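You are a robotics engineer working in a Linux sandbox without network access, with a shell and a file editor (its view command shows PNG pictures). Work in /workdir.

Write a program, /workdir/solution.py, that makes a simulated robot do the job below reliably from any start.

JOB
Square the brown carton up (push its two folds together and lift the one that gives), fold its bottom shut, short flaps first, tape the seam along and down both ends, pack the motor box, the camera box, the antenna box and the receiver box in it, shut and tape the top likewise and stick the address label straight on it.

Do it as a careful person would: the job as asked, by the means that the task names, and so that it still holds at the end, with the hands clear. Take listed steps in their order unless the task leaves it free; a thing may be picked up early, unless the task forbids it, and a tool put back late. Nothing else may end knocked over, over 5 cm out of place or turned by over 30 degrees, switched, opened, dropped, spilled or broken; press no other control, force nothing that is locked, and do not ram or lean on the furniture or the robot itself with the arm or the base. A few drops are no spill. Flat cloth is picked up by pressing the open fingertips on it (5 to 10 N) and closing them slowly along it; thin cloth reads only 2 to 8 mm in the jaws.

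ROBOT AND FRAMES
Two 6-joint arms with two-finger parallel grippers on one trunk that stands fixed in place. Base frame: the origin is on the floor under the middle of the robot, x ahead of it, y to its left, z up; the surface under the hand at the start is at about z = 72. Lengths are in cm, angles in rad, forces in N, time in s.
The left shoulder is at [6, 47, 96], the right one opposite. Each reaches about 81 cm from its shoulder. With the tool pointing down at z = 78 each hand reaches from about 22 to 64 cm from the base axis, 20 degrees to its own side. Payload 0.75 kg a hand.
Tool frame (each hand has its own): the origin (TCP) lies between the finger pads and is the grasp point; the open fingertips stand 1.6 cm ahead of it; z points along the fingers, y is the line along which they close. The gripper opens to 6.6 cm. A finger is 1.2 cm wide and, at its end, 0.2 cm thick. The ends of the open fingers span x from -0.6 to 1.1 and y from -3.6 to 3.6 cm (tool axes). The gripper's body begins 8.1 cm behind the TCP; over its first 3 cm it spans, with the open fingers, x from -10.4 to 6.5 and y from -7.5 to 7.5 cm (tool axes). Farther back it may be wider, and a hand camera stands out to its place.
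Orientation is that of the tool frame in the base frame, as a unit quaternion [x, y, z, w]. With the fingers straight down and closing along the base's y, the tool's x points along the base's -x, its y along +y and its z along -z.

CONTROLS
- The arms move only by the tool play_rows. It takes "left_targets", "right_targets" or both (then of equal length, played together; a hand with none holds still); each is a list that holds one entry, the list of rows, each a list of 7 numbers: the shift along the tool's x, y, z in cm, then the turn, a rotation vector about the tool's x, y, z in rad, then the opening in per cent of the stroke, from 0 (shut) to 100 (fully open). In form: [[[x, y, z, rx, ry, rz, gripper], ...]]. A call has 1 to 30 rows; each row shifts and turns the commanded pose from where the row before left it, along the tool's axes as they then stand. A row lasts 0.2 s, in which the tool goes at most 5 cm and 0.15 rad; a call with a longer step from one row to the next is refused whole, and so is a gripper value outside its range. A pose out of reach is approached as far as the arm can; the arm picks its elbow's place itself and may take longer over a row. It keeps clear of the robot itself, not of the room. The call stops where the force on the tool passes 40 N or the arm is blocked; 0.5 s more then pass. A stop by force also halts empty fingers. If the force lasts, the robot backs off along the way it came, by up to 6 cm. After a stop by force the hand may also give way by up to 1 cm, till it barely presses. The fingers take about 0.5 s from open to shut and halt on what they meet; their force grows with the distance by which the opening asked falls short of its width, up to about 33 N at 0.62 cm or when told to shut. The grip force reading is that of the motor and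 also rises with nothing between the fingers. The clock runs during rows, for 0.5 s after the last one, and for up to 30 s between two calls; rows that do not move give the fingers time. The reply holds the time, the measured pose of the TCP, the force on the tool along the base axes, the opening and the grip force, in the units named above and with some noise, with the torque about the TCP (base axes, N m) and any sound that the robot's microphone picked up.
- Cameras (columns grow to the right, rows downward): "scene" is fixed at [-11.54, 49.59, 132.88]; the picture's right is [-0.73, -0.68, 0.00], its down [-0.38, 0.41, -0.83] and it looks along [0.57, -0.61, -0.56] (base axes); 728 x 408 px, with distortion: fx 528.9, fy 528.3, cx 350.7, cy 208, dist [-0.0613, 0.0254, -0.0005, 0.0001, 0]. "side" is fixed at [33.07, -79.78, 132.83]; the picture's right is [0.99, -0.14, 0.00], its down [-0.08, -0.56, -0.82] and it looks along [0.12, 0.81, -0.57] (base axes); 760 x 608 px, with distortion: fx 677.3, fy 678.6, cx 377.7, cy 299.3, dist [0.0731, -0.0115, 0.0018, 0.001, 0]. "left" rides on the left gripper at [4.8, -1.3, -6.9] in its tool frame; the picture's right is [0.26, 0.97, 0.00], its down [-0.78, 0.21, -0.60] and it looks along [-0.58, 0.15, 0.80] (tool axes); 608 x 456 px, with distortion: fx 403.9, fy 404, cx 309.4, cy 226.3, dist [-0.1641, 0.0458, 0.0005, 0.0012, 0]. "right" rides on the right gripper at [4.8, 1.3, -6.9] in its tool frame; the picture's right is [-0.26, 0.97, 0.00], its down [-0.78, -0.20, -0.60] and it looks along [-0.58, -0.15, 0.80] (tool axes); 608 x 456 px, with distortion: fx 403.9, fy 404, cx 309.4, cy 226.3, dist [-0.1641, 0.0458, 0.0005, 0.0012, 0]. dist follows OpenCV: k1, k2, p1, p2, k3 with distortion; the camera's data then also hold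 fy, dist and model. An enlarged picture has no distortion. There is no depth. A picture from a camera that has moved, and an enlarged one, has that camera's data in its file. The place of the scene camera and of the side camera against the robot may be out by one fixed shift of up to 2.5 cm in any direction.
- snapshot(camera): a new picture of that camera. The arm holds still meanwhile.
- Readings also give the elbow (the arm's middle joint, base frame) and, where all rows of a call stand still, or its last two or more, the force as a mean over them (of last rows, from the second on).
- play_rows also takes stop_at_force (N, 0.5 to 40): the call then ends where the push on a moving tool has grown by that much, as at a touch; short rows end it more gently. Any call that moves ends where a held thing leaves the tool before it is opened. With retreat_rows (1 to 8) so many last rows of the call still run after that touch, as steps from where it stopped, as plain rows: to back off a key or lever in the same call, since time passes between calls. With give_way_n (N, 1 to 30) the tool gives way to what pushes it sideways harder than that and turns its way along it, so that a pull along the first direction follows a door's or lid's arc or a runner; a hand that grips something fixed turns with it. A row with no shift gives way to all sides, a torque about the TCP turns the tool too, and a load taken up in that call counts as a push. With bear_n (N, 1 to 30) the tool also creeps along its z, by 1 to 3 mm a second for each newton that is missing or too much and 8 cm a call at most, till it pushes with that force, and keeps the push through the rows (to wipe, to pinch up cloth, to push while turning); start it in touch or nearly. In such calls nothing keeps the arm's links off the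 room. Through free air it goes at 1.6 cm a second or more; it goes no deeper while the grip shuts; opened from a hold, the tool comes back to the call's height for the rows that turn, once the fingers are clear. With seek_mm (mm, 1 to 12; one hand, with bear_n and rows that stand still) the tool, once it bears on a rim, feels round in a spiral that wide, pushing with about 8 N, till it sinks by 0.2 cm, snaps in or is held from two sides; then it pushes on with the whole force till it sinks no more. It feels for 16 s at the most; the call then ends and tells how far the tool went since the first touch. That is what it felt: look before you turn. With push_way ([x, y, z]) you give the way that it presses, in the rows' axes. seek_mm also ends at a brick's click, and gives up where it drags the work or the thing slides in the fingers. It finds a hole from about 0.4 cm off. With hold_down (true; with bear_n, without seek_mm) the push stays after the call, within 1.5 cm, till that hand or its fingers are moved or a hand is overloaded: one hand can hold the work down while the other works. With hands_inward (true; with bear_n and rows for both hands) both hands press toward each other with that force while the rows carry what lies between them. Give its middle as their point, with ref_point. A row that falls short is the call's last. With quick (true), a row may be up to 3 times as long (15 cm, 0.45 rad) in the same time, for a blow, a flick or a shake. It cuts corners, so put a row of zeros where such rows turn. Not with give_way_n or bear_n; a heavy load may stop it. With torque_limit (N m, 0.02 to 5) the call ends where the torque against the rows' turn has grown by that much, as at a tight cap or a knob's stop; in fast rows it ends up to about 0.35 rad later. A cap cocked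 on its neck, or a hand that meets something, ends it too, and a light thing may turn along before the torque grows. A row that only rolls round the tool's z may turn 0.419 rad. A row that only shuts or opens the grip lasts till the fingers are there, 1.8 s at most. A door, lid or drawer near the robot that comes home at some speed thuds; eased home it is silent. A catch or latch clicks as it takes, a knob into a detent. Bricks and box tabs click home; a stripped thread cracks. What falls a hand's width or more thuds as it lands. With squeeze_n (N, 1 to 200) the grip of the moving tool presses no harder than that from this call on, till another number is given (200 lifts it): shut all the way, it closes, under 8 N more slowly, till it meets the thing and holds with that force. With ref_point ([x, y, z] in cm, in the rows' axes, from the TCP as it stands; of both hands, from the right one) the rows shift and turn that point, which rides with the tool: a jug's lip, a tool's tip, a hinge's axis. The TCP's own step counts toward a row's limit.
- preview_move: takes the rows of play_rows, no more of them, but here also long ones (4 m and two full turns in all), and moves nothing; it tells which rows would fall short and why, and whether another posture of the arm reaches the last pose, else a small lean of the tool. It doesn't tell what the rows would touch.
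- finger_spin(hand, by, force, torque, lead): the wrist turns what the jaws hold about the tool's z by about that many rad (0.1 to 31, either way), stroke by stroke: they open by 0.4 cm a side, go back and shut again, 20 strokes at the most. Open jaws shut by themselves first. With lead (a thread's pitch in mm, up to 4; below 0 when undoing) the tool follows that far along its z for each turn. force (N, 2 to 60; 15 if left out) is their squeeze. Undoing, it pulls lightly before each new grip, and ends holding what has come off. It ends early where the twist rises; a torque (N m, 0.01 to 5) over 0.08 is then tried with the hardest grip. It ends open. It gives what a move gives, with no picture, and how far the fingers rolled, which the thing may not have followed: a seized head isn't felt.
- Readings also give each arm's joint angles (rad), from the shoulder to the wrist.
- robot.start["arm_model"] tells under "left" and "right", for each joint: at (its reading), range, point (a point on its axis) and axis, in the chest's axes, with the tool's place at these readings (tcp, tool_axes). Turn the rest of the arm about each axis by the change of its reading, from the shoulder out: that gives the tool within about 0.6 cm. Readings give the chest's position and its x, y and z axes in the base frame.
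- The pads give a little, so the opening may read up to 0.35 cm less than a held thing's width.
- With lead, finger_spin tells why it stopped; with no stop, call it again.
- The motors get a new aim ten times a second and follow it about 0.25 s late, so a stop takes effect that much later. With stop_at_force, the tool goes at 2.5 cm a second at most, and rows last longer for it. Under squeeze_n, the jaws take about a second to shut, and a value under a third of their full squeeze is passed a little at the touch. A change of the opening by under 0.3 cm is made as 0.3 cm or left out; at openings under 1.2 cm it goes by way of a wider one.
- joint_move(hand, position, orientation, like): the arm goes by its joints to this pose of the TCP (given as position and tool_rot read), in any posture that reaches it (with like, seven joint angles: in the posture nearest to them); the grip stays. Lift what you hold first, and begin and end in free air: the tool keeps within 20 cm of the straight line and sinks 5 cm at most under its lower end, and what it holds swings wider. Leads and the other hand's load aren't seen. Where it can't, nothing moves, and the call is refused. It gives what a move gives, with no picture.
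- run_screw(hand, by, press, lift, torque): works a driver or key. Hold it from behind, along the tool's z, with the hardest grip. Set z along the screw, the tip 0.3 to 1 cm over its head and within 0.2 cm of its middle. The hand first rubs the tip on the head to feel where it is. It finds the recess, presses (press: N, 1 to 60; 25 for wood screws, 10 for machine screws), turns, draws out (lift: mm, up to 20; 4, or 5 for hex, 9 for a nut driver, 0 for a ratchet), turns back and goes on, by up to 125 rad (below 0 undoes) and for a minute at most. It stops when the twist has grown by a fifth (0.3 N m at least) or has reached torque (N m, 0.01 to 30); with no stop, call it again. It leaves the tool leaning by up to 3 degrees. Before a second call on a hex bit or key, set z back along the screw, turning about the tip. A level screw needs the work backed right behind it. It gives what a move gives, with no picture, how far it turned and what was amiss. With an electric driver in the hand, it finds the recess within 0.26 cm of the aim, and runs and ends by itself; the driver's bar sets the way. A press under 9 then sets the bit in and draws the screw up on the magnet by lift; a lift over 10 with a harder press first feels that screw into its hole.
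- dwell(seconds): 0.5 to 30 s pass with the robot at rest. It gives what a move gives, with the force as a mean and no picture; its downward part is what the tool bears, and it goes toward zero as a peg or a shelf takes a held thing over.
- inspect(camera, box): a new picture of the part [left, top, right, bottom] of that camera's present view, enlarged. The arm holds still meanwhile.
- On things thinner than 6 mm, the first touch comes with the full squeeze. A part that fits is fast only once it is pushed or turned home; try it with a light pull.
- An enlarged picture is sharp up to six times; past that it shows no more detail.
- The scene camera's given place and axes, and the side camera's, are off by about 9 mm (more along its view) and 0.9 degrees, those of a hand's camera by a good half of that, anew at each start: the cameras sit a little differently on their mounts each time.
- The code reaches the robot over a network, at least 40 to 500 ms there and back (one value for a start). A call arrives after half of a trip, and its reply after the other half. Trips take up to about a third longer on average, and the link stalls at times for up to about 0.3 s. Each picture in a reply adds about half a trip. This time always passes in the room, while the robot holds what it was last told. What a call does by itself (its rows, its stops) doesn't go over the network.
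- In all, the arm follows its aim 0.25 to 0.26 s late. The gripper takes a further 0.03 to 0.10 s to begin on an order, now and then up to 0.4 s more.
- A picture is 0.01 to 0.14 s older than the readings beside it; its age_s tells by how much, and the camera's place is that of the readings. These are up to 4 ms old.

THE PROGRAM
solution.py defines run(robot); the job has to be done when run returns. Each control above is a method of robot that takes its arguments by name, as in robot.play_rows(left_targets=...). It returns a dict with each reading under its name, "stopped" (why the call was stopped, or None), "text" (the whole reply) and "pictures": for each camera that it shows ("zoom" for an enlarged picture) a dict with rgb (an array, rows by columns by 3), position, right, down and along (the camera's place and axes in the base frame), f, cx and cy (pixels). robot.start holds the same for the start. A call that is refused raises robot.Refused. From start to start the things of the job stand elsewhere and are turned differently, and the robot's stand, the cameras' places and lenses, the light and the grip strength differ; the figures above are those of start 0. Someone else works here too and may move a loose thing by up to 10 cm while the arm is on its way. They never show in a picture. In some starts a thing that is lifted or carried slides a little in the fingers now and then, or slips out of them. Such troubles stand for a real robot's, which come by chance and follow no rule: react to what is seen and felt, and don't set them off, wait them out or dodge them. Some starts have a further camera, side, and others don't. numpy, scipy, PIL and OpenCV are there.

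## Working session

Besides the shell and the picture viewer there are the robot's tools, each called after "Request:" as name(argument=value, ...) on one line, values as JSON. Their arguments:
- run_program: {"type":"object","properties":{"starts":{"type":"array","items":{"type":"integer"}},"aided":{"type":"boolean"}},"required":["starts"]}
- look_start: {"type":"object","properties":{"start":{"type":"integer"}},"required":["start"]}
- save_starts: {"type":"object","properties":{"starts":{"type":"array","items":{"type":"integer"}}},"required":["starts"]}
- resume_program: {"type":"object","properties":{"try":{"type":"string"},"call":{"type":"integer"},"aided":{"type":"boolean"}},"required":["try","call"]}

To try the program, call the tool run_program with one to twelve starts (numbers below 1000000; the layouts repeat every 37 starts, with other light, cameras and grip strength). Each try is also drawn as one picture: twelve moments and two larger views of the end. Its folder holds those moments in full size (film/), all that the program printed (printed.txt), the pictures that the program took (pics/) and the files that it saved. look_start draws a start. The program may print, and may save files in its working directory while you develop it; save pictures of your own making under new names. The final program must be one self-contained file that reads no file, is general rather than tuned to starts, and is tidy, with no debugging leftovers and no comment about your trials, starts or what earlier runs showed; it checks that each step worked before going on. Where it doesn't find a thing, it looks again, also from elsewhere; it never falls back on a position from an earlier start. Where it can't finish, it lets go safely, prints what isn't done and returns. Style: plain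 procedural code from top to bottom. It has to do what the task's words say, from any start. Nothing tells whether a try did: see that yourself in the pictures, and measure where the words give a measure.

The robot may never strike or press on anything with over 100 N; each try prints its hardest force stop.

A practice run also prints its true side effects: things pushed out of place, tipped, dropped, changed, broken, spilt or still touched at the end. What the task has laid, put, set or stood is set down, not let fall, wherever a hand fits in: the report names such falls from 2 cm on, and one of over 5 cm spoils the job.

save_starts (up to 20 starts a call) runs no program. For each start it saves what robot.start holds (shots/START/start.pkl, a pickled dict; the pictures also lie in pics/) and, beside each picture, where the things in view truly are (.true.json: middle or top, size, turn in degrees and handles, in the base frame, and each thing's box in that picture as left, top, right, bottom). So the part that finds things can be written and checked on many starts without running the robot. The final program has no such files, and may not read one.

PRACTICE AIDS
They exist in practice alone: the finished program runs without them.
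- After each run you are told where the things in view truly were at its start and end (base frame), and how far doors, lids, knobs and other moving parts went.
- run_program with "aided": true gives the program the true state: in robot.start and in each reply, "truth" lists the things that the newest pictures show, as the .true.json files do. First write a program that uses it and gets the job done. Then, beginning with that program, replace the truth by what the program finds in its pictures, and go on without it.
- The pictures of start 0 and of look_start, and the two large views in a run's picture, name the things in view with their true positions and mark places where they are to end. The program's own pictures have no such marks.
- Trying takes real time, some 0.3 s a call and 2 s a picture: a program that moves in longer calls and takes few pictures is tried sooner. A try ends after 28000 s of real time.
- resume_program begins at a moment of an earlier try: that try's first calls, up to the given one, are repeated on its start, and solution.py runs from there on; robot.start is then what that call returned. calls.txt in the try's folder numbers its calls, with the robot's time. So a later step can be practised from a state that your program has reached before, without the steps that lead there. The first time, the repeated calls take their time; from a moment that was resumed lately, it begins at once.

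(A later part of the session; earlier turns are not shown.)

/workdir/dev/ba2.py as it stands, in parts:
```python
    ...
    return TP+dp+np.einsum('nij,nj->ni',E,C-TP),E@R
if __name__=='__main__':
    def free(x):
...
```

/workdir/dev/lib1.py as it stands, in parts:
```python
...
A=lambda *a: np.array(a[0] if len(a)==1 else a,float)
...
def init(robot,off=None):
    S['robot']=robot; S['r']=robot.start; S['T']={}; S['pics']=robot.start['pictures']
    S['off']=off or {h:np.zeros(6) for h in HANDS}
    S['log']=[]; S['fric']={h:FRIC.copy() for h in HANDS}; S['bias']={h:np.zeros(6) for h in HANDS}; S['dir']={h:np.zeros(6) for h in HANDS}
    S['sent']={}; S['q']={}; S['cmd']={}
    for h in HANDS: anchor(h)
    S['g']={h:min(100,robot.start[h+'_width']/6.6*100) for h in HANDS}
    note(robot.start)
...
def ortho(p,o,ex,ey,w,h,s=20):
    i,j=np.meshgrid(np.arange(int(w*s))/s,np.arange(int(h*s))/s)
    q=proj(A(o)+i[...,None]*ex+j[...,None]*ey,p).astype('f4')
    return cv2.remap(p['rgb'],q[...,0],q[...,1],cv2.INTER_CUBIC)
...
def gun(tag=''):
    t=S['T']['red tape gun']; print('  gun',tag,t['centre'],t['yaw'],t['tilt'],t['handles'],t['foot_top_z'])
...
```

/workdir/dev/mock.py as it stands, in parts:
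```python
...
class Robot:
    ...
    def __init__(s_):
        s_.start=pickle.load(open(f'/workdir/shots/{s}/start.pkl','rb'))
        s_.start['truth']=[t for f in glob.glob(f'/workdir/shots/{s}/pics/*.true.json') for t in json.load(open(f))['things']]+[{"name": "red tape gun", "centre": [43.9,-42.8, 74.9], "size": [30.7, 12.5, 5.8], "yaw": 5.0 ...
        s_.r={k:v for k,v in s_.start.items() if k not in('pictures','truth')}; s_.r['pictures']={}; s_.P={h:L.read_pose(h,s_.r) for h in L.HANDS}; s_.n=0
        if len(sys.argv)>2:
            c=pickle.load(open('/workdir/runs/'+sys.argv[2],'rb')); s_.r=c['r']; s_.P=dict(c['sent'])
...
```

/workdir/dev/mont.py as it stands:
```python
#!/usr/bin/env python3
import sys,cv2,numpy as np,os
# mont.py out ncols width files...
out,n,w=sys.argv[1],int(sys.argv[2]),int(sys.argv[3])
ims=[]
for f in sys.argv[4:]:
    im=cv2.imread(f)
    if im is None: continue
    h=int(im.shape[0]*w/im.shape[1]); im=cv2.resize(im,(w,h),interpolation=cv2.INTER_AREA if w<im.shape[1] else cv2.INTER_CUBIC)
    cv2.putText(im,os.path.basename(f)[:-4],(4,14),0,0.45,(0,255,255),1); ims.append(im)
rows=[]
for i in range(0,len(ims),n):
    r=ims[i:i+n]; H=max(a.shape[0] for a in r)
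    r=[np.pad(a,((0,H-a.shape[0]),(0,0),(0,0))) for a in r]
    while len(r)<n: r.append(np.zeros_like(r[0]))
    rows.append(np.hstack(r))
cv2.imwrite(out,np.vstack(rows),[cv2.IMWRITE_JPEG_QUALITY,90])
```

Request:
resume_program(try="037_start18", call=244, aided=true)

```text
start 18: the program ran to its end; ended at 427 s after 52 calls; force stops 0; side effects: ct carton back bottom is still touched; ct carton front bottom is still touched; ct gun is still touched; picture: runs/042_start18/film.png
truly, at the start (base frame, cm): brown carton middle [41.5, -1.5, 72.2], turned -90.0 degrees; motor box middle [36.5, 33.3, 74.0], turned 87.0 degrees; brown carton inside top [37.0, -1.5, 79.8], turned -90.0 degrees; camera box middle [29.5, 20.0, 73.8], turned -96.0 degrees; antenna box middle [44.6, 27.9, 73.4], turned 112.0 degrees; receiver box middle [38.5, 18.8, 73.2], turned -4.0 degrees; address label middle [51.8, 27.0, 79.5], turned -90.0 degrees; brown carton left bottom flap middle [33.0, 2.0, 72.8], turned to 0.0 degrees (shut 90.0, open 0.0); label feeder middle [55.6, 27.0, 75.7], turned -90.0 degrees; brown carton front bottom flap middle [32.6, -1.5, 72.2], turned to 0.0 degrees (shut 90.0, open 0.0); brown carton left wall middle [41.5, 2.0, 72.8], turned to 2.0 degrees (shut 90.0, open 0.0); brown carton back bottom flap middle [32.6, -16.5, 73.1], turned to 0.0 degrees (shut 90.0, open 0.0); brown carton back wall middle [41.5, -16.5, 73.1], turned to 178.0 degrees (shut 90.0, open 0.0); brown carton left top flap middle [50.0, 2.0, 72.8], turned to 0.0 degrees (shut 90.0, open 0.0); brown carton front top flap middle [50.4, -1.5, 72.2], turned to 0.0 degrees (shut 90.0, open 0.0); brown carton back top flap middle [50.4, -16.5, 73.1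], turned to 0.0 degrees (shut 90.0, open 0.0)
truly, at the end (base frame, cm): brown carton middle [33.6, -10.0, 84.6], turned -114.0 degrees; motor box middle [36.5, 33.3, 74.0], turned 87.0 degrees; brown carton inside top [40.7, -13.1, 89.1], turned -114.0 degrees; camera box middle [29.5, 20.0, 73.8], turned -96.0 degrees; antenna box middle [44.6, 27.9, 73.4], turned 112.0 degrees; receiver box middle [38.5, 18.8, 73.2], turned -4.0 degrees; address label middle [51.8, 27.0, 79.5], turned -90.0 degrees; brown carton right bottom flap middle [37.7, -20.2, 88.8], turned to 97.1 degrees (shut 90.0, open 0.0); brown carton right wall middle [36.1, -23.6, 84.6], turned to 87.5 degrees (shut 90.0, open 0.0); brown carton front bottom flap middle [37.2, -11.5, 89.6], turned to 90.9 degrees (shut 90.0, open 0.0); brown carton back bottom flap middle [44.0, -15.2, 89.9], turned to 86.8 degrees (shut 90.0, open 0.0); brown carton back wall middle [47.5, -16.7, 84.6], turned to 92.5 degrees (shut 90.0, open 0.0); red tape gun middle [41.9, -9.3, 107.3], turned 80.0 degrees; brown carton right top flap middle [36.0, -23.6, 76.1], turned to -0.1 degrees (shut 90.0, open 0.0); brown carton left bottom flap middle [43.5, -6.3, 88.0], turned to 109.4 degrees (shut 90.0, open 0.0); brown carton front top flap middle [33.6, -9.9, 75.8], turned to -1.0 degrees (shut 90.0, open 0.0)
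truly, parts that move: brown carton left bottom flap turns from 90 (shut) to 0 (open) degrees: 0 at the start, 0 to 109.4 on the way, 109.4 at the end; brown carton front bottom flap turns from 90 (shut) to 0 (open) degrees: 0 at the start, 0 to 90.9 on the way, 90.9 at the end; brown carton left wall turns from 90 (shut) to 0 (open) degrees: 2 at the start, 2 to 87.6 on the way, 87.6 at the end; brown carton back bottom flap turns from 90 (shut) to 0 (open) degrees: 0 at the start, 0 to 87.3 on the way, 86.8 at the end; brown carton back wall turns from 90 (shut) to 0 (open) degrees: 178 at the start, 92.4 to 178 on the way, 92.5 at the end; brown carton left top flap turns from 90 (shut) to 0 (open) degrees: 0 at the start, 0 to 0 on the way, 0 at the end; brown carton front top flap turns from 90 (shut) to 0 (open) degrees: 0 at the start, -1.6 to 0.5 on the way, -1 at the end; brown carton back top flap turns from 90 (shut) to 0 (open) degrees: 0 at the start, 0 to 0 on the way, 0 at the end
press t=370.0 l p=[ 39.4 -12.1  91. ] p-c=[-0.18  0.16  0.07] lag=[  0   9 -14   2   4   3] F=[-2.  2. 21.] Fe=[-1.3  2.2  1.9] w=0.0
   carton [33.5, -9.9, 84.6] -114.0 90 Bb=87.2 Bt=6 BW=92.4 Fb=90.6 Ft=-0.2 Lb=101.6 Lt=0 LW=87.6 Rb=97.1 Rt=-0.1 RW=87.6
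   carton [33.5, -9.9, 84.6] -114.0 90 Bb=87.2 Bt=6 BW=92.4 Fb=90.6 Ft=-0.2 Lb=101.9 Lt=0 LW=87.6 Rb=97.1 Rt=-0.1 RW=87.6
[ 37.5 -21.3  84.6] [-0.4  -0.91  0.  ]
before roller u -16.17 v 11.32 z -1.99 lean 11 [33.7, -10.0, 84.6] -114.0
lever -0.18446357440536615
CHECKPOINT hook 382.9
-14.0 [  0 -10  -6  -4   2  -2] 0.1 N 2.18
-13.5 [  0  -8 -10  -4   4  -3] 0.0 N 2.18
-13.0 [ -1 -15   4  -3  -3   0] 0.2 N 2.18
-12.5 [  0 -11   0  -4  -1   0] -0.0 N 2.18
-12.0 [  0 -12   4  -4  -3   1] 0.2 N 2.18
-11.5 [ 0 -9  0 -4 -2 -1] -0.0 N 2.18
-11.0 [  0 -13   5  -4  -3  -1] 0.1 N 2.18
-10.5 [  0 -12   6  -5  -3   0] 0.0 N 2.18
-10.0 [ -1 -13   8  -5  -5   1] 0.2 N 2.18
-9.5 [  0 -12   8  -5  -4   2] -0.2 N 2.18
-9.0 [  0 -10   6  -3  -4   1] 0.1 N 2.18
-8.5 [  0 -12   9  -3  -4   2] -0.0 N 2.18
-8.0 [ -1 -14  13  -3  -7   3] 0.2 N 2.18
-7.5 [  0 -13  11  -3  -7   3] 0.0 N 2.18
-7.0 [  0 -11   9  -3  -6   3] 0.0 N 2.18
-6.5 [  0 -12  13  -4  -6   3] 0.1 N 2.18
z -3 roller u -6.54 v 11.42 z -2.07 lean 10 [33.6, -10.0, 84.6] -114.0
-14.0 [  1 -10  16  -2  -5   5] -0.3 N 2.18
-13.5 [  0 -11  16  -1  -6   2] 0.0 N 2.18
-13.0 [  0 -10  16  -2  -4   2] -0.0 N 2.18
-12.5 [ -2 -10  13   1  -5  -1] 0.7 N 2.18
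-12.0 [-2 -6  5  1 -1 -1] 0.6 N 2.18
-11.5 [-1 -9 11  1 -3  0] 0.5 N 2.18
-11.0 [ 0 -8 10 -1 -3  2] 0.1 N 2.18
-10.5 [  0 -10  12  -1  -4   0] 0.1 N 2.18
-10.0 [  1 -10  14  -3  -5   3] -0.2 N 2.18
-9.5 [  0 -12  18  -2  -8   3] 0.1 N 2.18
-9.0 [  0 -12  16  -2  -8   3] 0.2 N 2.18
-8.5 [  1 -12  18  -5 -10   4] -0.5 N 2.18
-8.0 [  1 -13  18  -4 -11   6] -0.5 N 2.18
-7.5 [  0 -11  16  -2  -7   4] -0.2 N 2.18
-7.0 [  1 -10  14  -3  -5   3] -0.3 N 2.18
-6.5 [  1 -10  14  -3  -6   4] -0.4 N 2.18
z -0.7 roller u -6.65 v 9.55 z 0.02 lean 11 [33.6, -10.0, 84.6] -114.0
away roller u -16.56 v -2.93 z 2.42 lean 34 [33.6, -10.0, 84.6] -114.0
```

```bash
cd /workdir; cat dev/ba3.py; cat dev/ba.py | head -80; python3 dev/mont.py v/a.jpg 5 380 $(for i in 0 1 2 3 4 5 6 7 8 9 10 11 12 13 14 15 16 17 19 20 21 22 23 24 25; do ls shots/$i/pics/*scene.png; done)
```

```text
exec(open('/workdir/dev/ba2.py').read().split("if __name__")[0])
x0,P,r,sd=pickle.load(open(run+'/free.pkl','rb'))
def grav(h,q):
    p,R,pts,ax=chain(h,q); sh,el,wr=pts[0],pts[2],pts[3]
    ms=[(0.8,sh+(el-sh)*0.75,2),(0.32,el+(wr-el)*0.35,3),(0.42,el+(wr-el)*0.85,4),(0.12,wr+R[:,2]*4.5,5),(0.60,wr+R[:,2]*11-R[:,0]*1.0,6)]
    return A([sum(m*9.81*(np.cross(c-pts[j],-Z)@ax[j])/100 for m,c,k in ms if k>j) for j in range(6)])
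G=A([grav(v['h'],q) for v,q in zip(V,Q)])
DIR=np.sign(np.diff(np.vstack([Q[:1],Q]),axis=0))
J=A([jac(v['h'],q) for v,q in zip(V,Q)])
def mk(feats,post=None):
    def model(x):
        w=x[12:12+12*len(feats)].reshape(len(feats),2,6); dq=sum(w[k][hi]*f for k,f in enumerate(feats)); d=np.einsum('nij,nj->ni',J,dq)
        if post: d=post(d,x[12+12*len(feats):])
        return apply(d[:,:3],Rot.from_rotvec(d[:,3:]).as_matrix(),x[:12])
    return model
m=np.r_[[.4]*3,[.008]*3,[.4]*3,[.008]*3]
for name,feats in (('off',[1]),('off+G',[1,G]),('off+sgnG',[1,np.tanh(G/0.03)]),('off+G+sgn',[1,G,np.tanh(G/0.03)]),('off+G+sgn+dir',[1,G,np.tanh(G/0.03),DIR]),('off+G+sin+cos',[1,G,np.sin(Q),np.cos(Q)])):
    print(name); x,P2,r,sd=ba(mk(feats),np.r_[m,[0.03]*12*len(feats)],P,iters=14)
    print(x[:12]*np.tile([1,1,1,57,57,57],2)); print(np.degrees(x[12:]).reshape(-1,12))
import sys; sys.path.insert(0,'/workdir/dev')
from camfit import *
from scipy.sparse import lil_matrix
run=sys.argv[1]
V=pickle.load(open(run+'/views.pkl','rb'))
sift=cv2.SIFT_create(1500,contrastThreshold=0.025)
F=[]
for v in V:
    p=v['pic']; g=cv2.cvtColor(p['rgb'],cv2.COLOR_RGB2GRAY)
    g2=cv2.resize(g,None,fx=2,fy=2,interpolation=cv2.INTER_CUBIC)
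    k,d=sift.detectAndCompute(g2,None); xy=(A([a.pt for a in k])-0.5)/2
    K=A([[p['f'],0,p['cx']],[0,p['fy'],p['cy']],[0,0,1]])
    n=cv2.undistortPointsIter(xy[:,None],K,p['dist'],None,None,(3,50,1e-9))[:,0]
    F.append((xy,n,d))
par={}
def find(a):
    while par.setdefault(a,a)!=a: a=par[a]
    return a
bf=cv2.BFMatcher()
for i in range(len(V)):
  for j in range(i):
    m=[a for a,b in bf.knnMatch(F[i][2],F[j][2],k=2) if a.distance<0.7*b.distance]
    m=[a for a in m if np.linalg.norm(F[i][0][a.queryIdx]-F[j][0][a.trainIdx])>6]
    if len(m)<12: continue
    a=F[i][1][[x.queryIdx for x in m]]; b=F[j][1][[x.trainIdx for x in m]]
    E,ok=cv2.findEssentialMat(a,b,np.eye(3),cv2.RANSAC,0.999,1.2/400)
    if ok is None or ok.sum()<12: continue
    for x,o in zip(m,ok[:,0]):
        if o: par[find((i,x.queryIdx))]=find((j,x.trainIdx))
tr={}
for a in list(par): tr.setdefault(find(a),[]).append(a)
tr=[t for t in tr.values() if len(t)>=3 and len({a for a,b in t})==len(t)]
P=[];obs=[]
for t in tr:
    Am=np.zeros((3,3));b=np.zeros(3);ds=[]
    for i,k in t:
        d=unit(camR(V[i]['pic'])@np.r_[F[i][1][k],1]); M=np.eye(3)-np.outer(d,d); Am+=M; b+=M@V[i]['pic']['position']; ds.append(d)
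    if np.linalg.eigvalsh(Am)[0]<0.1: continue
    x=np.linalg.solve(Am,b)
    if not(15<x[0]<110 and 62<x[2]<110): continue
    e=[np.degrees(np.arccos(unit(x-V[i]['pic']['position'])@d)) for (i,k),d in zip(t,ds)]
    if max(e)>10: continue
    for i,k in t: obs.append((i,len(P),*F[i][1][k]))
    P.append(x)
obs=A(obs); P=A(P); print(len(P),len(obs),np.bincount(obs[:,0].astype(int),minlength=len(V)))
pickle.dump((obs,P),open(run+'/tracks.pkl','wb'))
```

View /workdir/v/a.jpg

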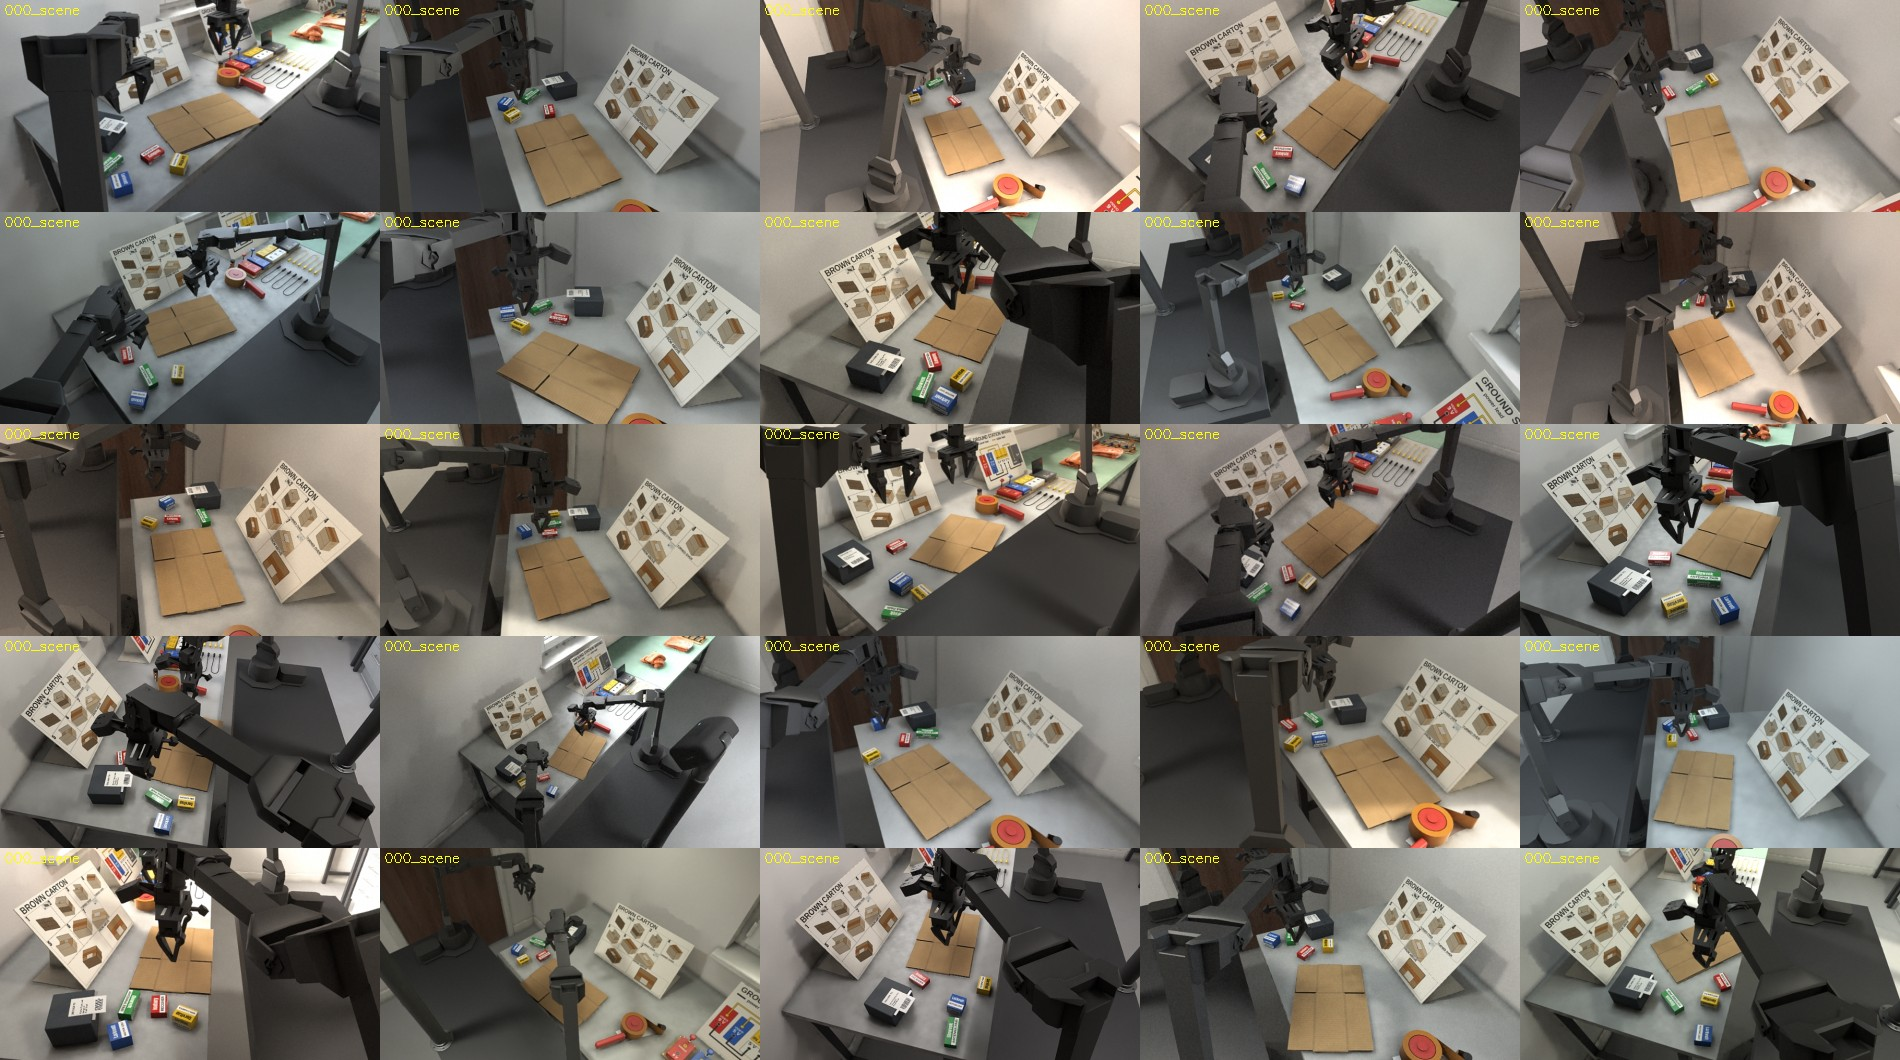

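```bash
cd /workdir; cat > dev/lay.py <<'E'
import sys,glob,json,pickle; sys.path.insert(0,'/workdir/dev')
from lib1 import *
def things(s):
    T={}
    for f in sorted(glob.glob(f'/workdir/shots/{s}/pics/*.true.json')):
        for t in json.load(open(f))['things']: T[t['name']]=t
    return T
if __name__=='__main__':
    k=3.2; ims=[]
    for s in range(37):
        T=things(s); st=pickle.load(open(f'shots/{s}/start.pkl','rb'))
        im=np.zeros((int(65*k),int(115*k),3),'u1')
        for c in ('scene','side','right','left'):
            if c not in st['pictures']: continue
            p=st['pictures'][c]; o=ortho(p,(80,50,72),A(0,-1,0),A(-1,0,0),115,65,k); m=(o.max(2)>55)|(im.max(2)==0); im[m]=o[m]
        P=lambda x:(int((50-x[1])*k),int((80-x[0])*k))
        for n,t in T.items():
            if 'size' in t and ('flap' not in n and 'wall' not in n and 'inside' not in n):
                a=np.radians(t['yaw']); u=A(np.cos(a),np.sin(a)); v=A(-u[1],u[0]); c=A(t['centre'][:2]); sx,sy=t['size'][:2]
                if n=='brown carton': c=c-7.5*u; sx,sy=37,25.3
                cv2.polylines(im,[np.int32([P(c+i*u*sx/2+j*v*sy/2) for i,j in((1,1),(1,-1),(-1,-1),(-1,1))])],True,(0,255,0),1)
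        cv2.circle(im,P((42,-10)),int(15*k),(255,0,255),1); cv2.line(im,P((25,50)),P((25,-65)),(0,255,255),1)
        cv2.putText(im,str(s),(3,15),0,0.6,(255,255,0),2); ims.append(im)
    ims+=[ims[0]*0]*3
    cv2.imwrite('v/a.jpg',np.vstack([np.hstack(ims[i:i+5]) for i in range(0,40,5)])[...,::-1])
    print([n for n in things(0)])
E
python3 dev/lay.py
```

```text
['brown carton', 'motor box', 'brown carton inside', 'camera box', 'antenna box', 'receiver box', 'address label', 'label feeder', 'brown carton left bottom flap', 'brown carton back bottom flap', 'brown carton front bottom flap', 'brown carton back wall', 'brown carton right bottom flap', 'brown carton left wall', 'brown carton right wall', 'brown carton back top flap']
```

View /workdir/v/a.jpg

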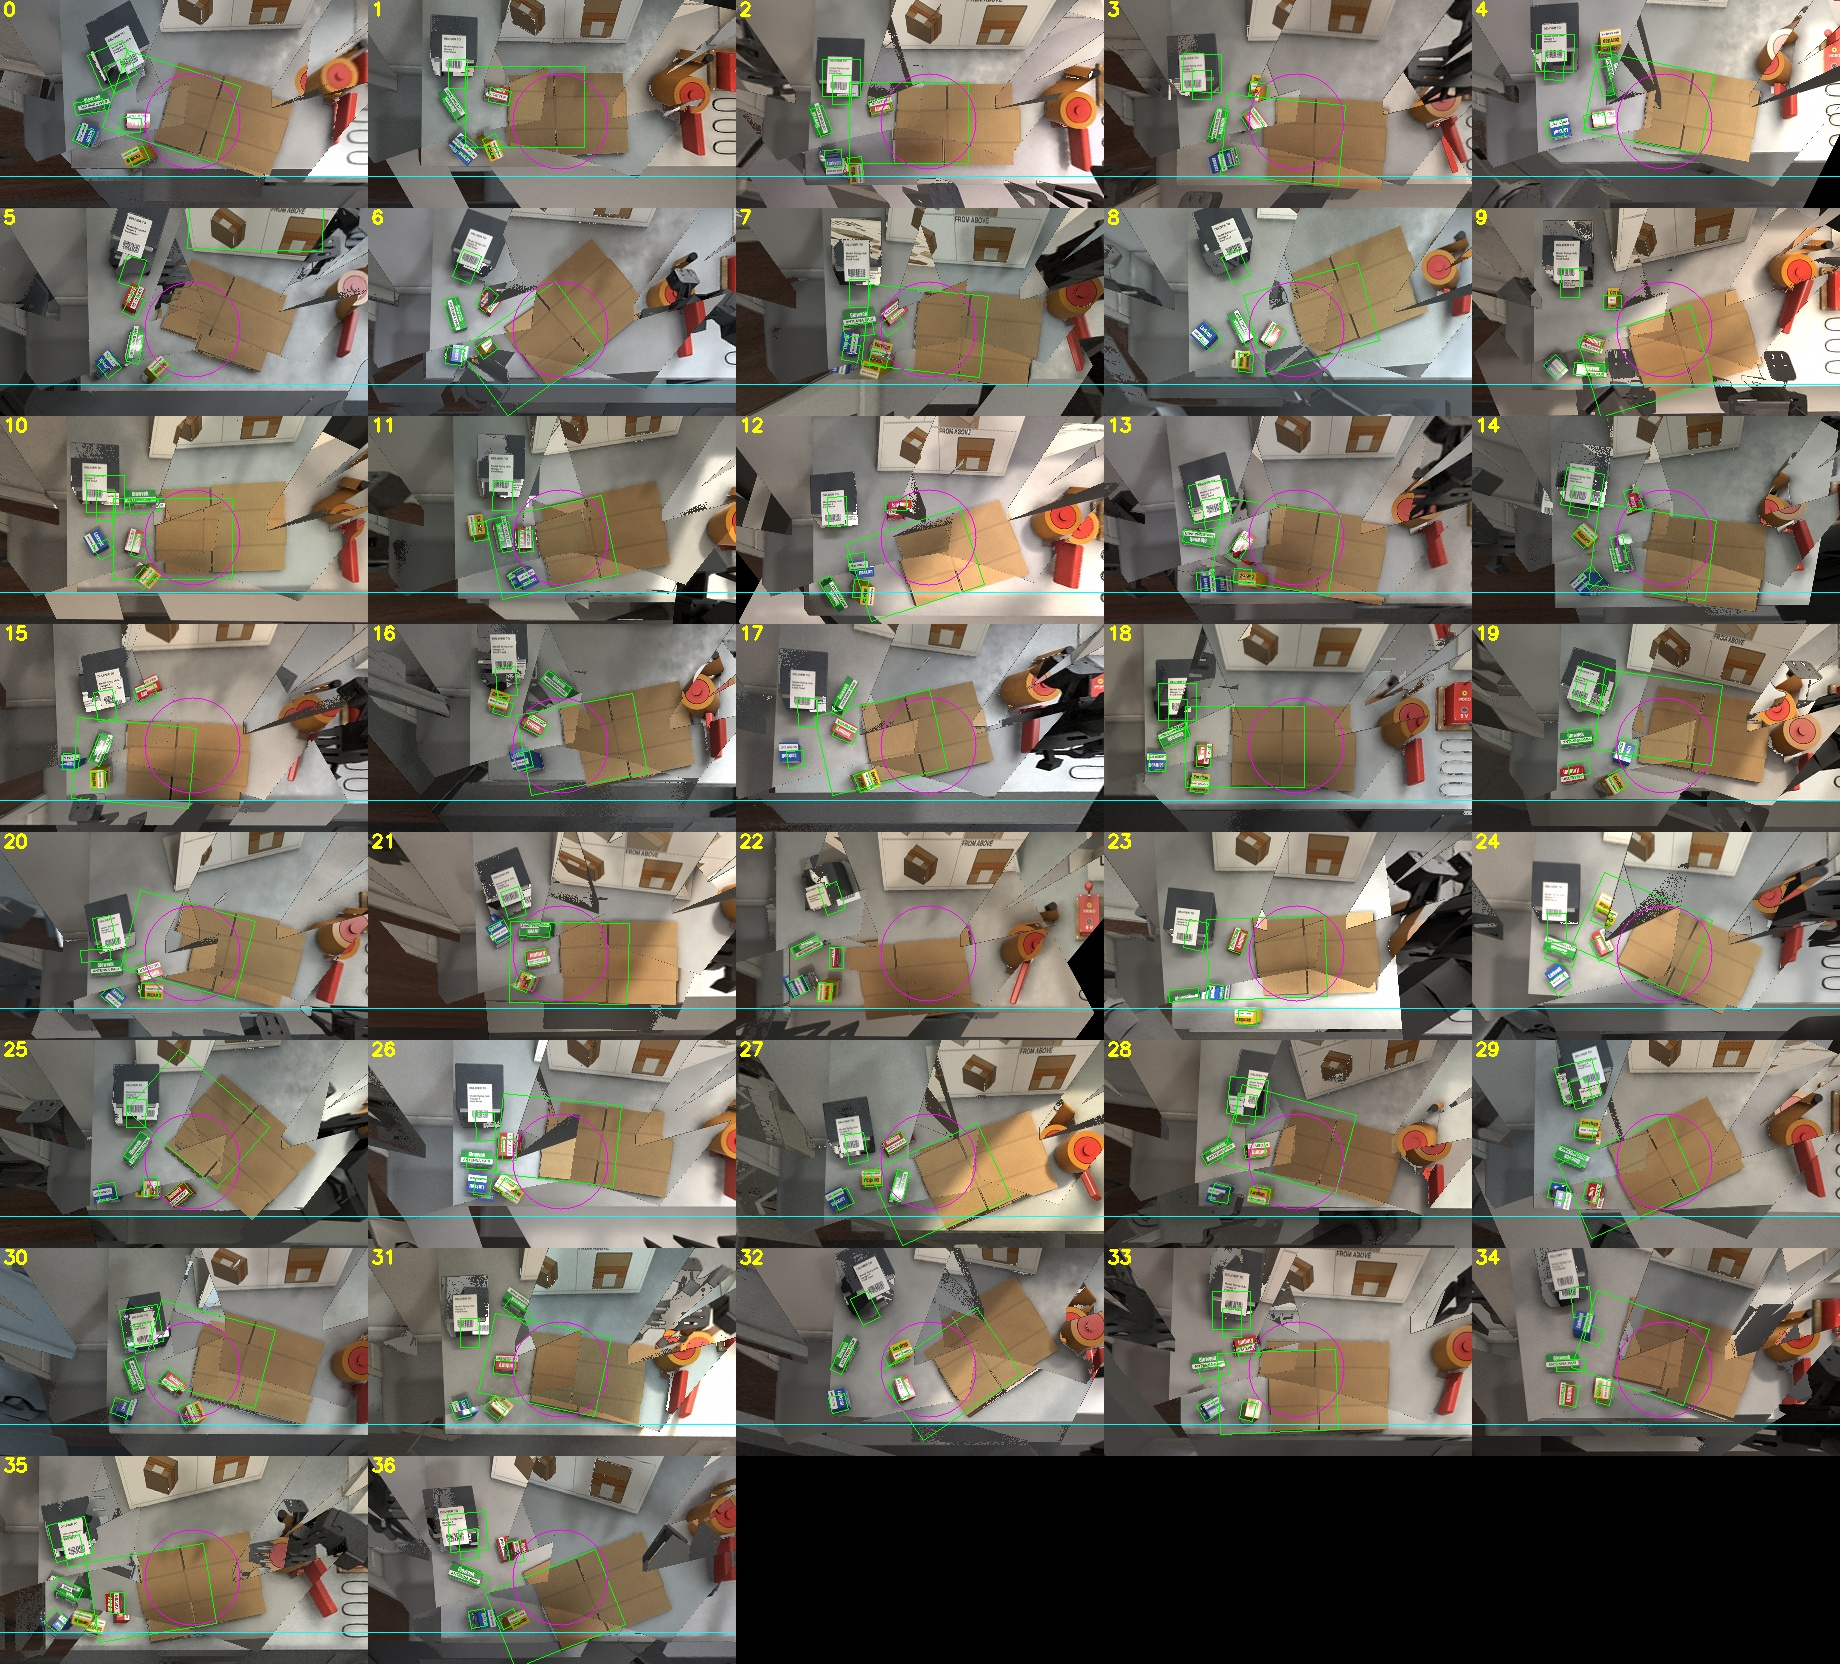

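```bash
cd /workdir; python3 - <<'E'
import sys; sys.path.insert(0,'/workdir/dev')
from lay import *
for s in range(37):
    T=things(s); c=T.get('brown carton'); out=f'{s:2d} '
    if c:
        a=np.radians(c['yaw']); u=A(np.cos(a),np.sin(a)); v=A(-u[1],u[0]); o=A(c['centre'][:2])
        out+=f"carton {o} {c['yaw']:.0f} Lfold {(o-11.2*u).round()} Rfold {(o+26.2*u).round()} "
    for n in('motor box','camera box','antenna box','receiver box'):
        t=T.get(n); out+=f" {n[0]}({t['centre'][0]:.0f},{t['centre'][1]:.0f})" if t else ' -'
    t=T.get('address label'); out+=f" label({t['centre'][0]:.0f},{t['centre'][1]:.0f},{t['yaw']:.0f})" if t else ''
    t=T.get('red tape gun'); out+=f" gun({t['centre'][0]:.0f},{t['centre'][1]:.0f},{t['yaw']:.0f})" if t else ''
    print(out, 'side' in pickle.load(open(f'shots/{s}/start.pkl','rb'))['pictures'])
E
cat dev/e13.py; cat dev/e18.py; cat dev/e21.py
```

```text
 0 carton [ 44.3 -10.8] -108 Lfold [48. -0.] Rfold [ 36. -36.]  m(37,24) c(31,7) a(47,22) r(41,9) label(56,13,-66) True
 1 carton [46.5 -6.5] -90 Lfold [46.  5.] Rfold [ 46. -33.]  m(34,19) c(35,11) a(46,22) r(50,9) label(57,22,-90) True
 2 carton [ 41.5 -11.5] -90 Lfold [42. -0.] Rfold [ 42. -38.]  m(30,20) c(28,13) a(42,23) r(47,5) label(52,17,-90) True
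 3 carton [ 35.5 -13.5] -95 Lfold [36. -2.] Rfold [ 33. -40.]  m(31,11) c(52,2) a(41,14) r(42,4) label(53,19,-91) True
 4 carton [ 46.4 -12.7] -101 Lfold [49. -2.] Rfold [ 41. -38.]  m(40,24) c(64,9) a(55,8) r(42,12) label(60,24,-91) True
 5  m(30,16) c(29,-1) a(36,8) r(49,8) label(60,9,-108) True
 6 carton [40.4 -7.2] -54 Lfold [34.  2.] Rfold [ 56. -28.]  m(34,23) c(36,13) a(47,23) r(51,13) label(62,19,-112) True
 7 carton [ 40.9 -16.5] -96 Lfold [42. -5.] Rfold [ 38. -43.]  m(35,14) c(33,5) a(42,12) r(44,1) label(53,12,-90) True
 8 carton [ 47.7 -22.1] -74 Lfold [ 45. -11.] Rfold [ 55. -47.]  m(39,16) c(32,6) a(42,6) r(40,-3) label(62,9,-66) True
 9 carton [ 34.1 -11.4] -73 Lfold [31. -1.] Rfold [ 42. -36.]  m(31,24) c(50,6) a(30,13) r(37,13) label(57,19,-91) True
10 carton [ 41.5 -11.5] -90 Lfold [42. -0.] Rfold [ 42. -38.]  m(38,18) c(29,5) a(52,5) r(39,6) label(52,17,-90) True
11 carton [ 40.4 -14.9] -78 Lfold [38. -4.] Rfold [ 46. -41.]  m(29,3) c(44,15) a(42,7) r(41,1) label(55,8,-91) True
12 carton [ 35.9 -13.2] -72 Lfold [32. -3.] Rfold [ 44. -38.]  m(34,12) c(26,11) a(25,20) r(53,0) label(50,18,-88) True
13 carton [ 38.  -11.2] -99 Lfold [40. -0.] Rfold [ 34. -37.]  m(29,18) c(30,7) a(42,21) r(39,8) label(50,16,-81) True
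14 carton [ 36.4 -13.9] -98 Lfold [38. -3.] Rfold [ 33. -40.]  m(30,13) c(42,16) a(38,4) r(54,-0) label(53,16,-100) True
15 carton [35.8  0.8] -95 Lfold [37. 12.] Rfold [ 34. -25.]  m(37,28) c(31,19) a(40,19) r(58,4) label(54,17,-81) True
16 carton [ 43.8 -24.2] -79 Lfold [ 42. -13.] Rfold [ 49. -50.]  m(37,2) c(54,8) a(61,-9) r(48,-3) label(62,7,-86) True
17 carton [44.7 -2.6] -77 Lfold [42.  8.] Rfold [ 51. -28.]  m(38,31) c(31,10) a(56,16) r(46,16) label(52,28,-89) True
18 carton [41.5 -1.5] -90 Lfold [42. 10.] Rfold [ 42. -28.]  m(36,33) c(30,20) a(45,28) r(38,19) label(52,27,-90) True
19 carton [ 49.7 -15.6] -98 Lfold [51. -5.] Rfold [ 46. -42.]  m(41,1) c(31,4) a(46,15) r(35,16) label(57,12,-107) True
20 carton [ 42.7 -15.9] -105 Lfold [46. -5.] Rfold [ 36. -41.]  m(29,15) c(30,3) a(41,20) r(40,7) label(49,17,-79) True
21 carton [ 38.9 -20.4] -91 Lfold [39. -9.] Rfold [ 38. -47.]  m(49,9) c(33,1) a(49,-2) r(41,-2) label(58,5,-74) True
22  m(32,30) c(30,22) a(44,28) r(40,19) label(59,20,-70) True
23 carton [40.9 -8.5] -88 Lfold [41.  3.] Rfold [ 42. -35.]  m(30,15) c(22,5) a(29,25) r(46,8) label(48,21,-101) True
24 carton [ 45.3 -10. ] -114 Lfold [50.  0.] Rfold [ 35. -34.]  m(32,22) c(53,10) a(41,22) r(43,10) label(50,23,-89) True
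25 carton [ 50.4 -17.5] -131 Lfold [58. -9.] Rfold [ 33. -37.]  m(33,16) c(34,3) a(47,7) r(32,-6) label(57,7,-91) True
26 carton [ 48. -17.] -96 Lfold [49. -6.] Rfold [ 45. -43.]  m(34,14) c(34,6) a(41,14) r(46,6) label(53,13,-89) True
27 carton [ 37.9 -20.5] -66 Lfold [ 33. -10.] Rfold [ 49. -44.]  m(30,17) c(37,7) a(34,-1) r(48,0) label(46,12,-80) True
28 carton [ 47.1 -15.1] -105 Lfold [50. -4.] Rfold [ 40. -40.]  m(32,14) c(32,1) a(45,15) r(46,3) label(58,6,-96) True
29 carton [40.  -5.9] -66 Lfold [35.  4.] Rfold [ 51. -30.]  m(33,23) c(51,15) a(44,20) r(33,12) label(63,16,-75) True
30 carton [ 44.8 -22.3] -105 Lfold [ 48. -11.] Rfold [ 38. -48.]  m(30,12) c(28,-9) a(41,8) r(39,-4) label(52,5,-81) True
31 carton [ 41.9 -12.6] -102 Lfold [44. -2.] Rfold [ 36. -38.]  m(30,21) c(30,10) a(60,3) r(43,7) label(54,18,-91) True
32 carton [ 44.8 -23. ] -56 Lfold [ 39. -14.] Rfold [ 59. -45.]  m(32,18) c(46,1) a(46,17) r(36,-1) label(61,10,-62) True
33 carton [ 35.4 -11.8] -88 Lfold [35. -1.] Rfold [ 36. -38.]  m(29,17) c(29,5) a(42,16) r(48,5) label(57,10,-90) True
34 carton [46.2 -9.7] -109 Lfold [50.  1.] Rfold [ 38. -34.]  m(53,12) c(34,8) a(43,19) r(34,19) label(63,16,-84) True
35 carton [38.4 -4.8] -81 Lfold [37.  6.] Rfold [ 42. -31.]  m(29,33) c(29,23) a(39,29) r(34,13) label(50,27,-76) True
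36 carton [ 35.  -15.6] -68 Lfold [31. -5.] Rfold [ 45. -40.]  m(29,16) c(29,6) a(42,17) r(50,4) label(52,18,-86) True
def main(robot):
    restore(robot,'020_start18/ck_rest.pkl')
    o,u,v=carton(); th=wall()
    t=np.radians(28); RR=frame(-u*np.sin(t)-Z*np.cos(t),-u); w=3.6; g=w/6.6*100
    tcp=lambda tip: tip-1.6*RR[:,2]+w/2*RR[:,1]
    def arc(x,out=0,down=1.0):
        x=np.radians(x); return tcp(o+11*u+0.4*Z+14.9*(np.cos(x)*u+np.sin(x)*Z)+out*u-down*Z)
    jmove({'right':(arc(th,2.5)+5*Z,RR,g)},learn=True); go('right',arc(th,2,0.7),learn=True); show('pre','right'); look()
    last=th
    for x in (60,88):
        move({'right':[(arc(y,-0.8,0.7),None,None) for y in np.linspace(last,x,5)[1:]]},v=1); last=x; show('th%d'%x,'right'); look()
    go('right',arc(88,-0.8,2.4),v=0.5); show('press','right'); look()
    checkpoint('sq')
    shift('left',-6*u+14*Z); look()
    for x in (105,120,135,150):
        move({'right':[(arc(y,np.interp(y,[88,120],[-0.8,1]),np.interp(y,[88,120,150],[2.4,1.8,1.2])),None,None) for y in np.linspace(last,x,5)[1:]]},v=1); last=x; show('th%d'%x,'right'); look()
    checkpoint('over')
    for x in (120,90):
        move({'right':[(arc(y,1+(150-y)/30,1.2-(150-y)/40),None,None) for y in np.linspace(last,x,5)[1:]]},v=1); last=x; show('th%d'%x,'right'); look()
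    shift('right',5*u+2*Z,v=1); look(); shift('right',5*u+4*Z); look()
    checkpoint('free')
def hands(M,u,phi,t,gap=0,off=0.0,g=80):
    out={}
    for h in HANDS:
        s=SIDE[h]; Q=rot(u,phi); e=Q@Z; d=Q@np.cross(Z,u); a=np.radians(t)
        R=frame(-s*u*np.cos(a)-e*np.sin(a),-s*d)
        out[h]=(tipgo(M+s*(11.37+gap)*u+off*e,R),R,100 if s>0 else 0)
    return out
def run_(lst,**k): return move({h:[x[h] for x in lst] for h in HANDS},**k)
def main(robot):
    restore(robot,'022_start18/ck_free.pkl')
    o,u,v=carton(); M=o+7.85*Z; f=5; off=0.8
    jmove(hands(M+10*Z,u,0,30,4),learn=True); run_([hands(M,u,0,10,2,off)],learn=True); settle(*HANDS)
    run_([hands(M,u,0,10,0.4,off)],v=0.5); run_([hands(M,u,0,10,0.4,off)]*4,F={'left':f*u,'right':-f*u}); show('clamp'); look()
    run_([hands(M+8*Z,u,0,10,0.4,off)],v=1.5); show('lift'); look()
    M2=A(38,-4,84.6); u2=A(0,-1,0)
    for k0,k1 in ((0,0.5),(0.5,1)):
        run_([hands((M+8*Z)*(1-k)+(M2+3.3*Z)*k,unit(u*(1-k)+u2*k),-90*k,10-10*k,0.4,off) for k in np.linspace(k0,k1,6)[1:]],v=1.5,w=0.08,F={'left':f*u2,'right':-f*u2}); show('turn'); look()
    run_([hands(M2,u2,-90,0,0.4,off)],v=0.7); show('down'); look()
    run_([hands(M2,u2,-90,0,0.4,off)]*3,F={h:np.zeros(3) for h in HANDS}); run_([hands(M2,u2,-90,0,4,off),hands(M2+16*Z,u2,-90,0,5,off)]); look()
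    for n,t in S['T'].items():
        pass
    checkpoint('stood')
def main(robot):
    restore(robot,'028_start18/ck_stood.pkl')
    M,u,v=standing(); b=np.radians(25); R=frame(v*np.sin(b)-Z*np.cos(b),-u); r=4.8
    def at(th,gap=0,up=0):
        out={}; F={}; x=np.radians(th)
        inside=r*np.sin(x)-(0.3+gap)*np.cos(x); w=np.clip(inside+np.interp(th,[100,125],[1.6,0.3]),1.2,6.6) if th>90 else 6.6
        for h in HANDS:
            s=SIDE[h]; f=Z*np.cos(x)-s*u*np.sin(x); n=s*u*np.cos(x)+Z*np.sin(x)
            tip=M+s*11.2*u+5.25*Z+r*f+(0.3+gap)*n+3.5*v+up*Z
            out[h]=(tipgo(tip+s*u*w/2,R),R,w/6.6*100)
            N=0.5*np.radians(0.425*max(th,0)+5.4)/r*100*(th>-5)*(gap==0)
            F[h]=-N*(n if th<90 else Z*np.sin(x))
        return out,F
    jmove(at(-20,2,2)[0],learn=True); both([at(-20,1)[0]],learn=True); settle(*HANDS); show('pre'); look()
    last=-20
    for th in (45,95,125,145,168):
        P,F=zip(*[at(x) for x in np.arange(last+5,th+1,5.)]); follow(P,F); show('at%d'%th); look(); last=th
        if S['r']['stopped']: break
    checkpoint('pinched')
    both([{h:(None,None,70) for h in HANDS}]*3,F={h:np.zeros(3) for h in HANDS}); look()
    both([at(100,1)[0],at(60,3)[0]],v=1.5); look()
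    both([at(60,3,8)[0]]); look()
    checkpoint('shorts')
```

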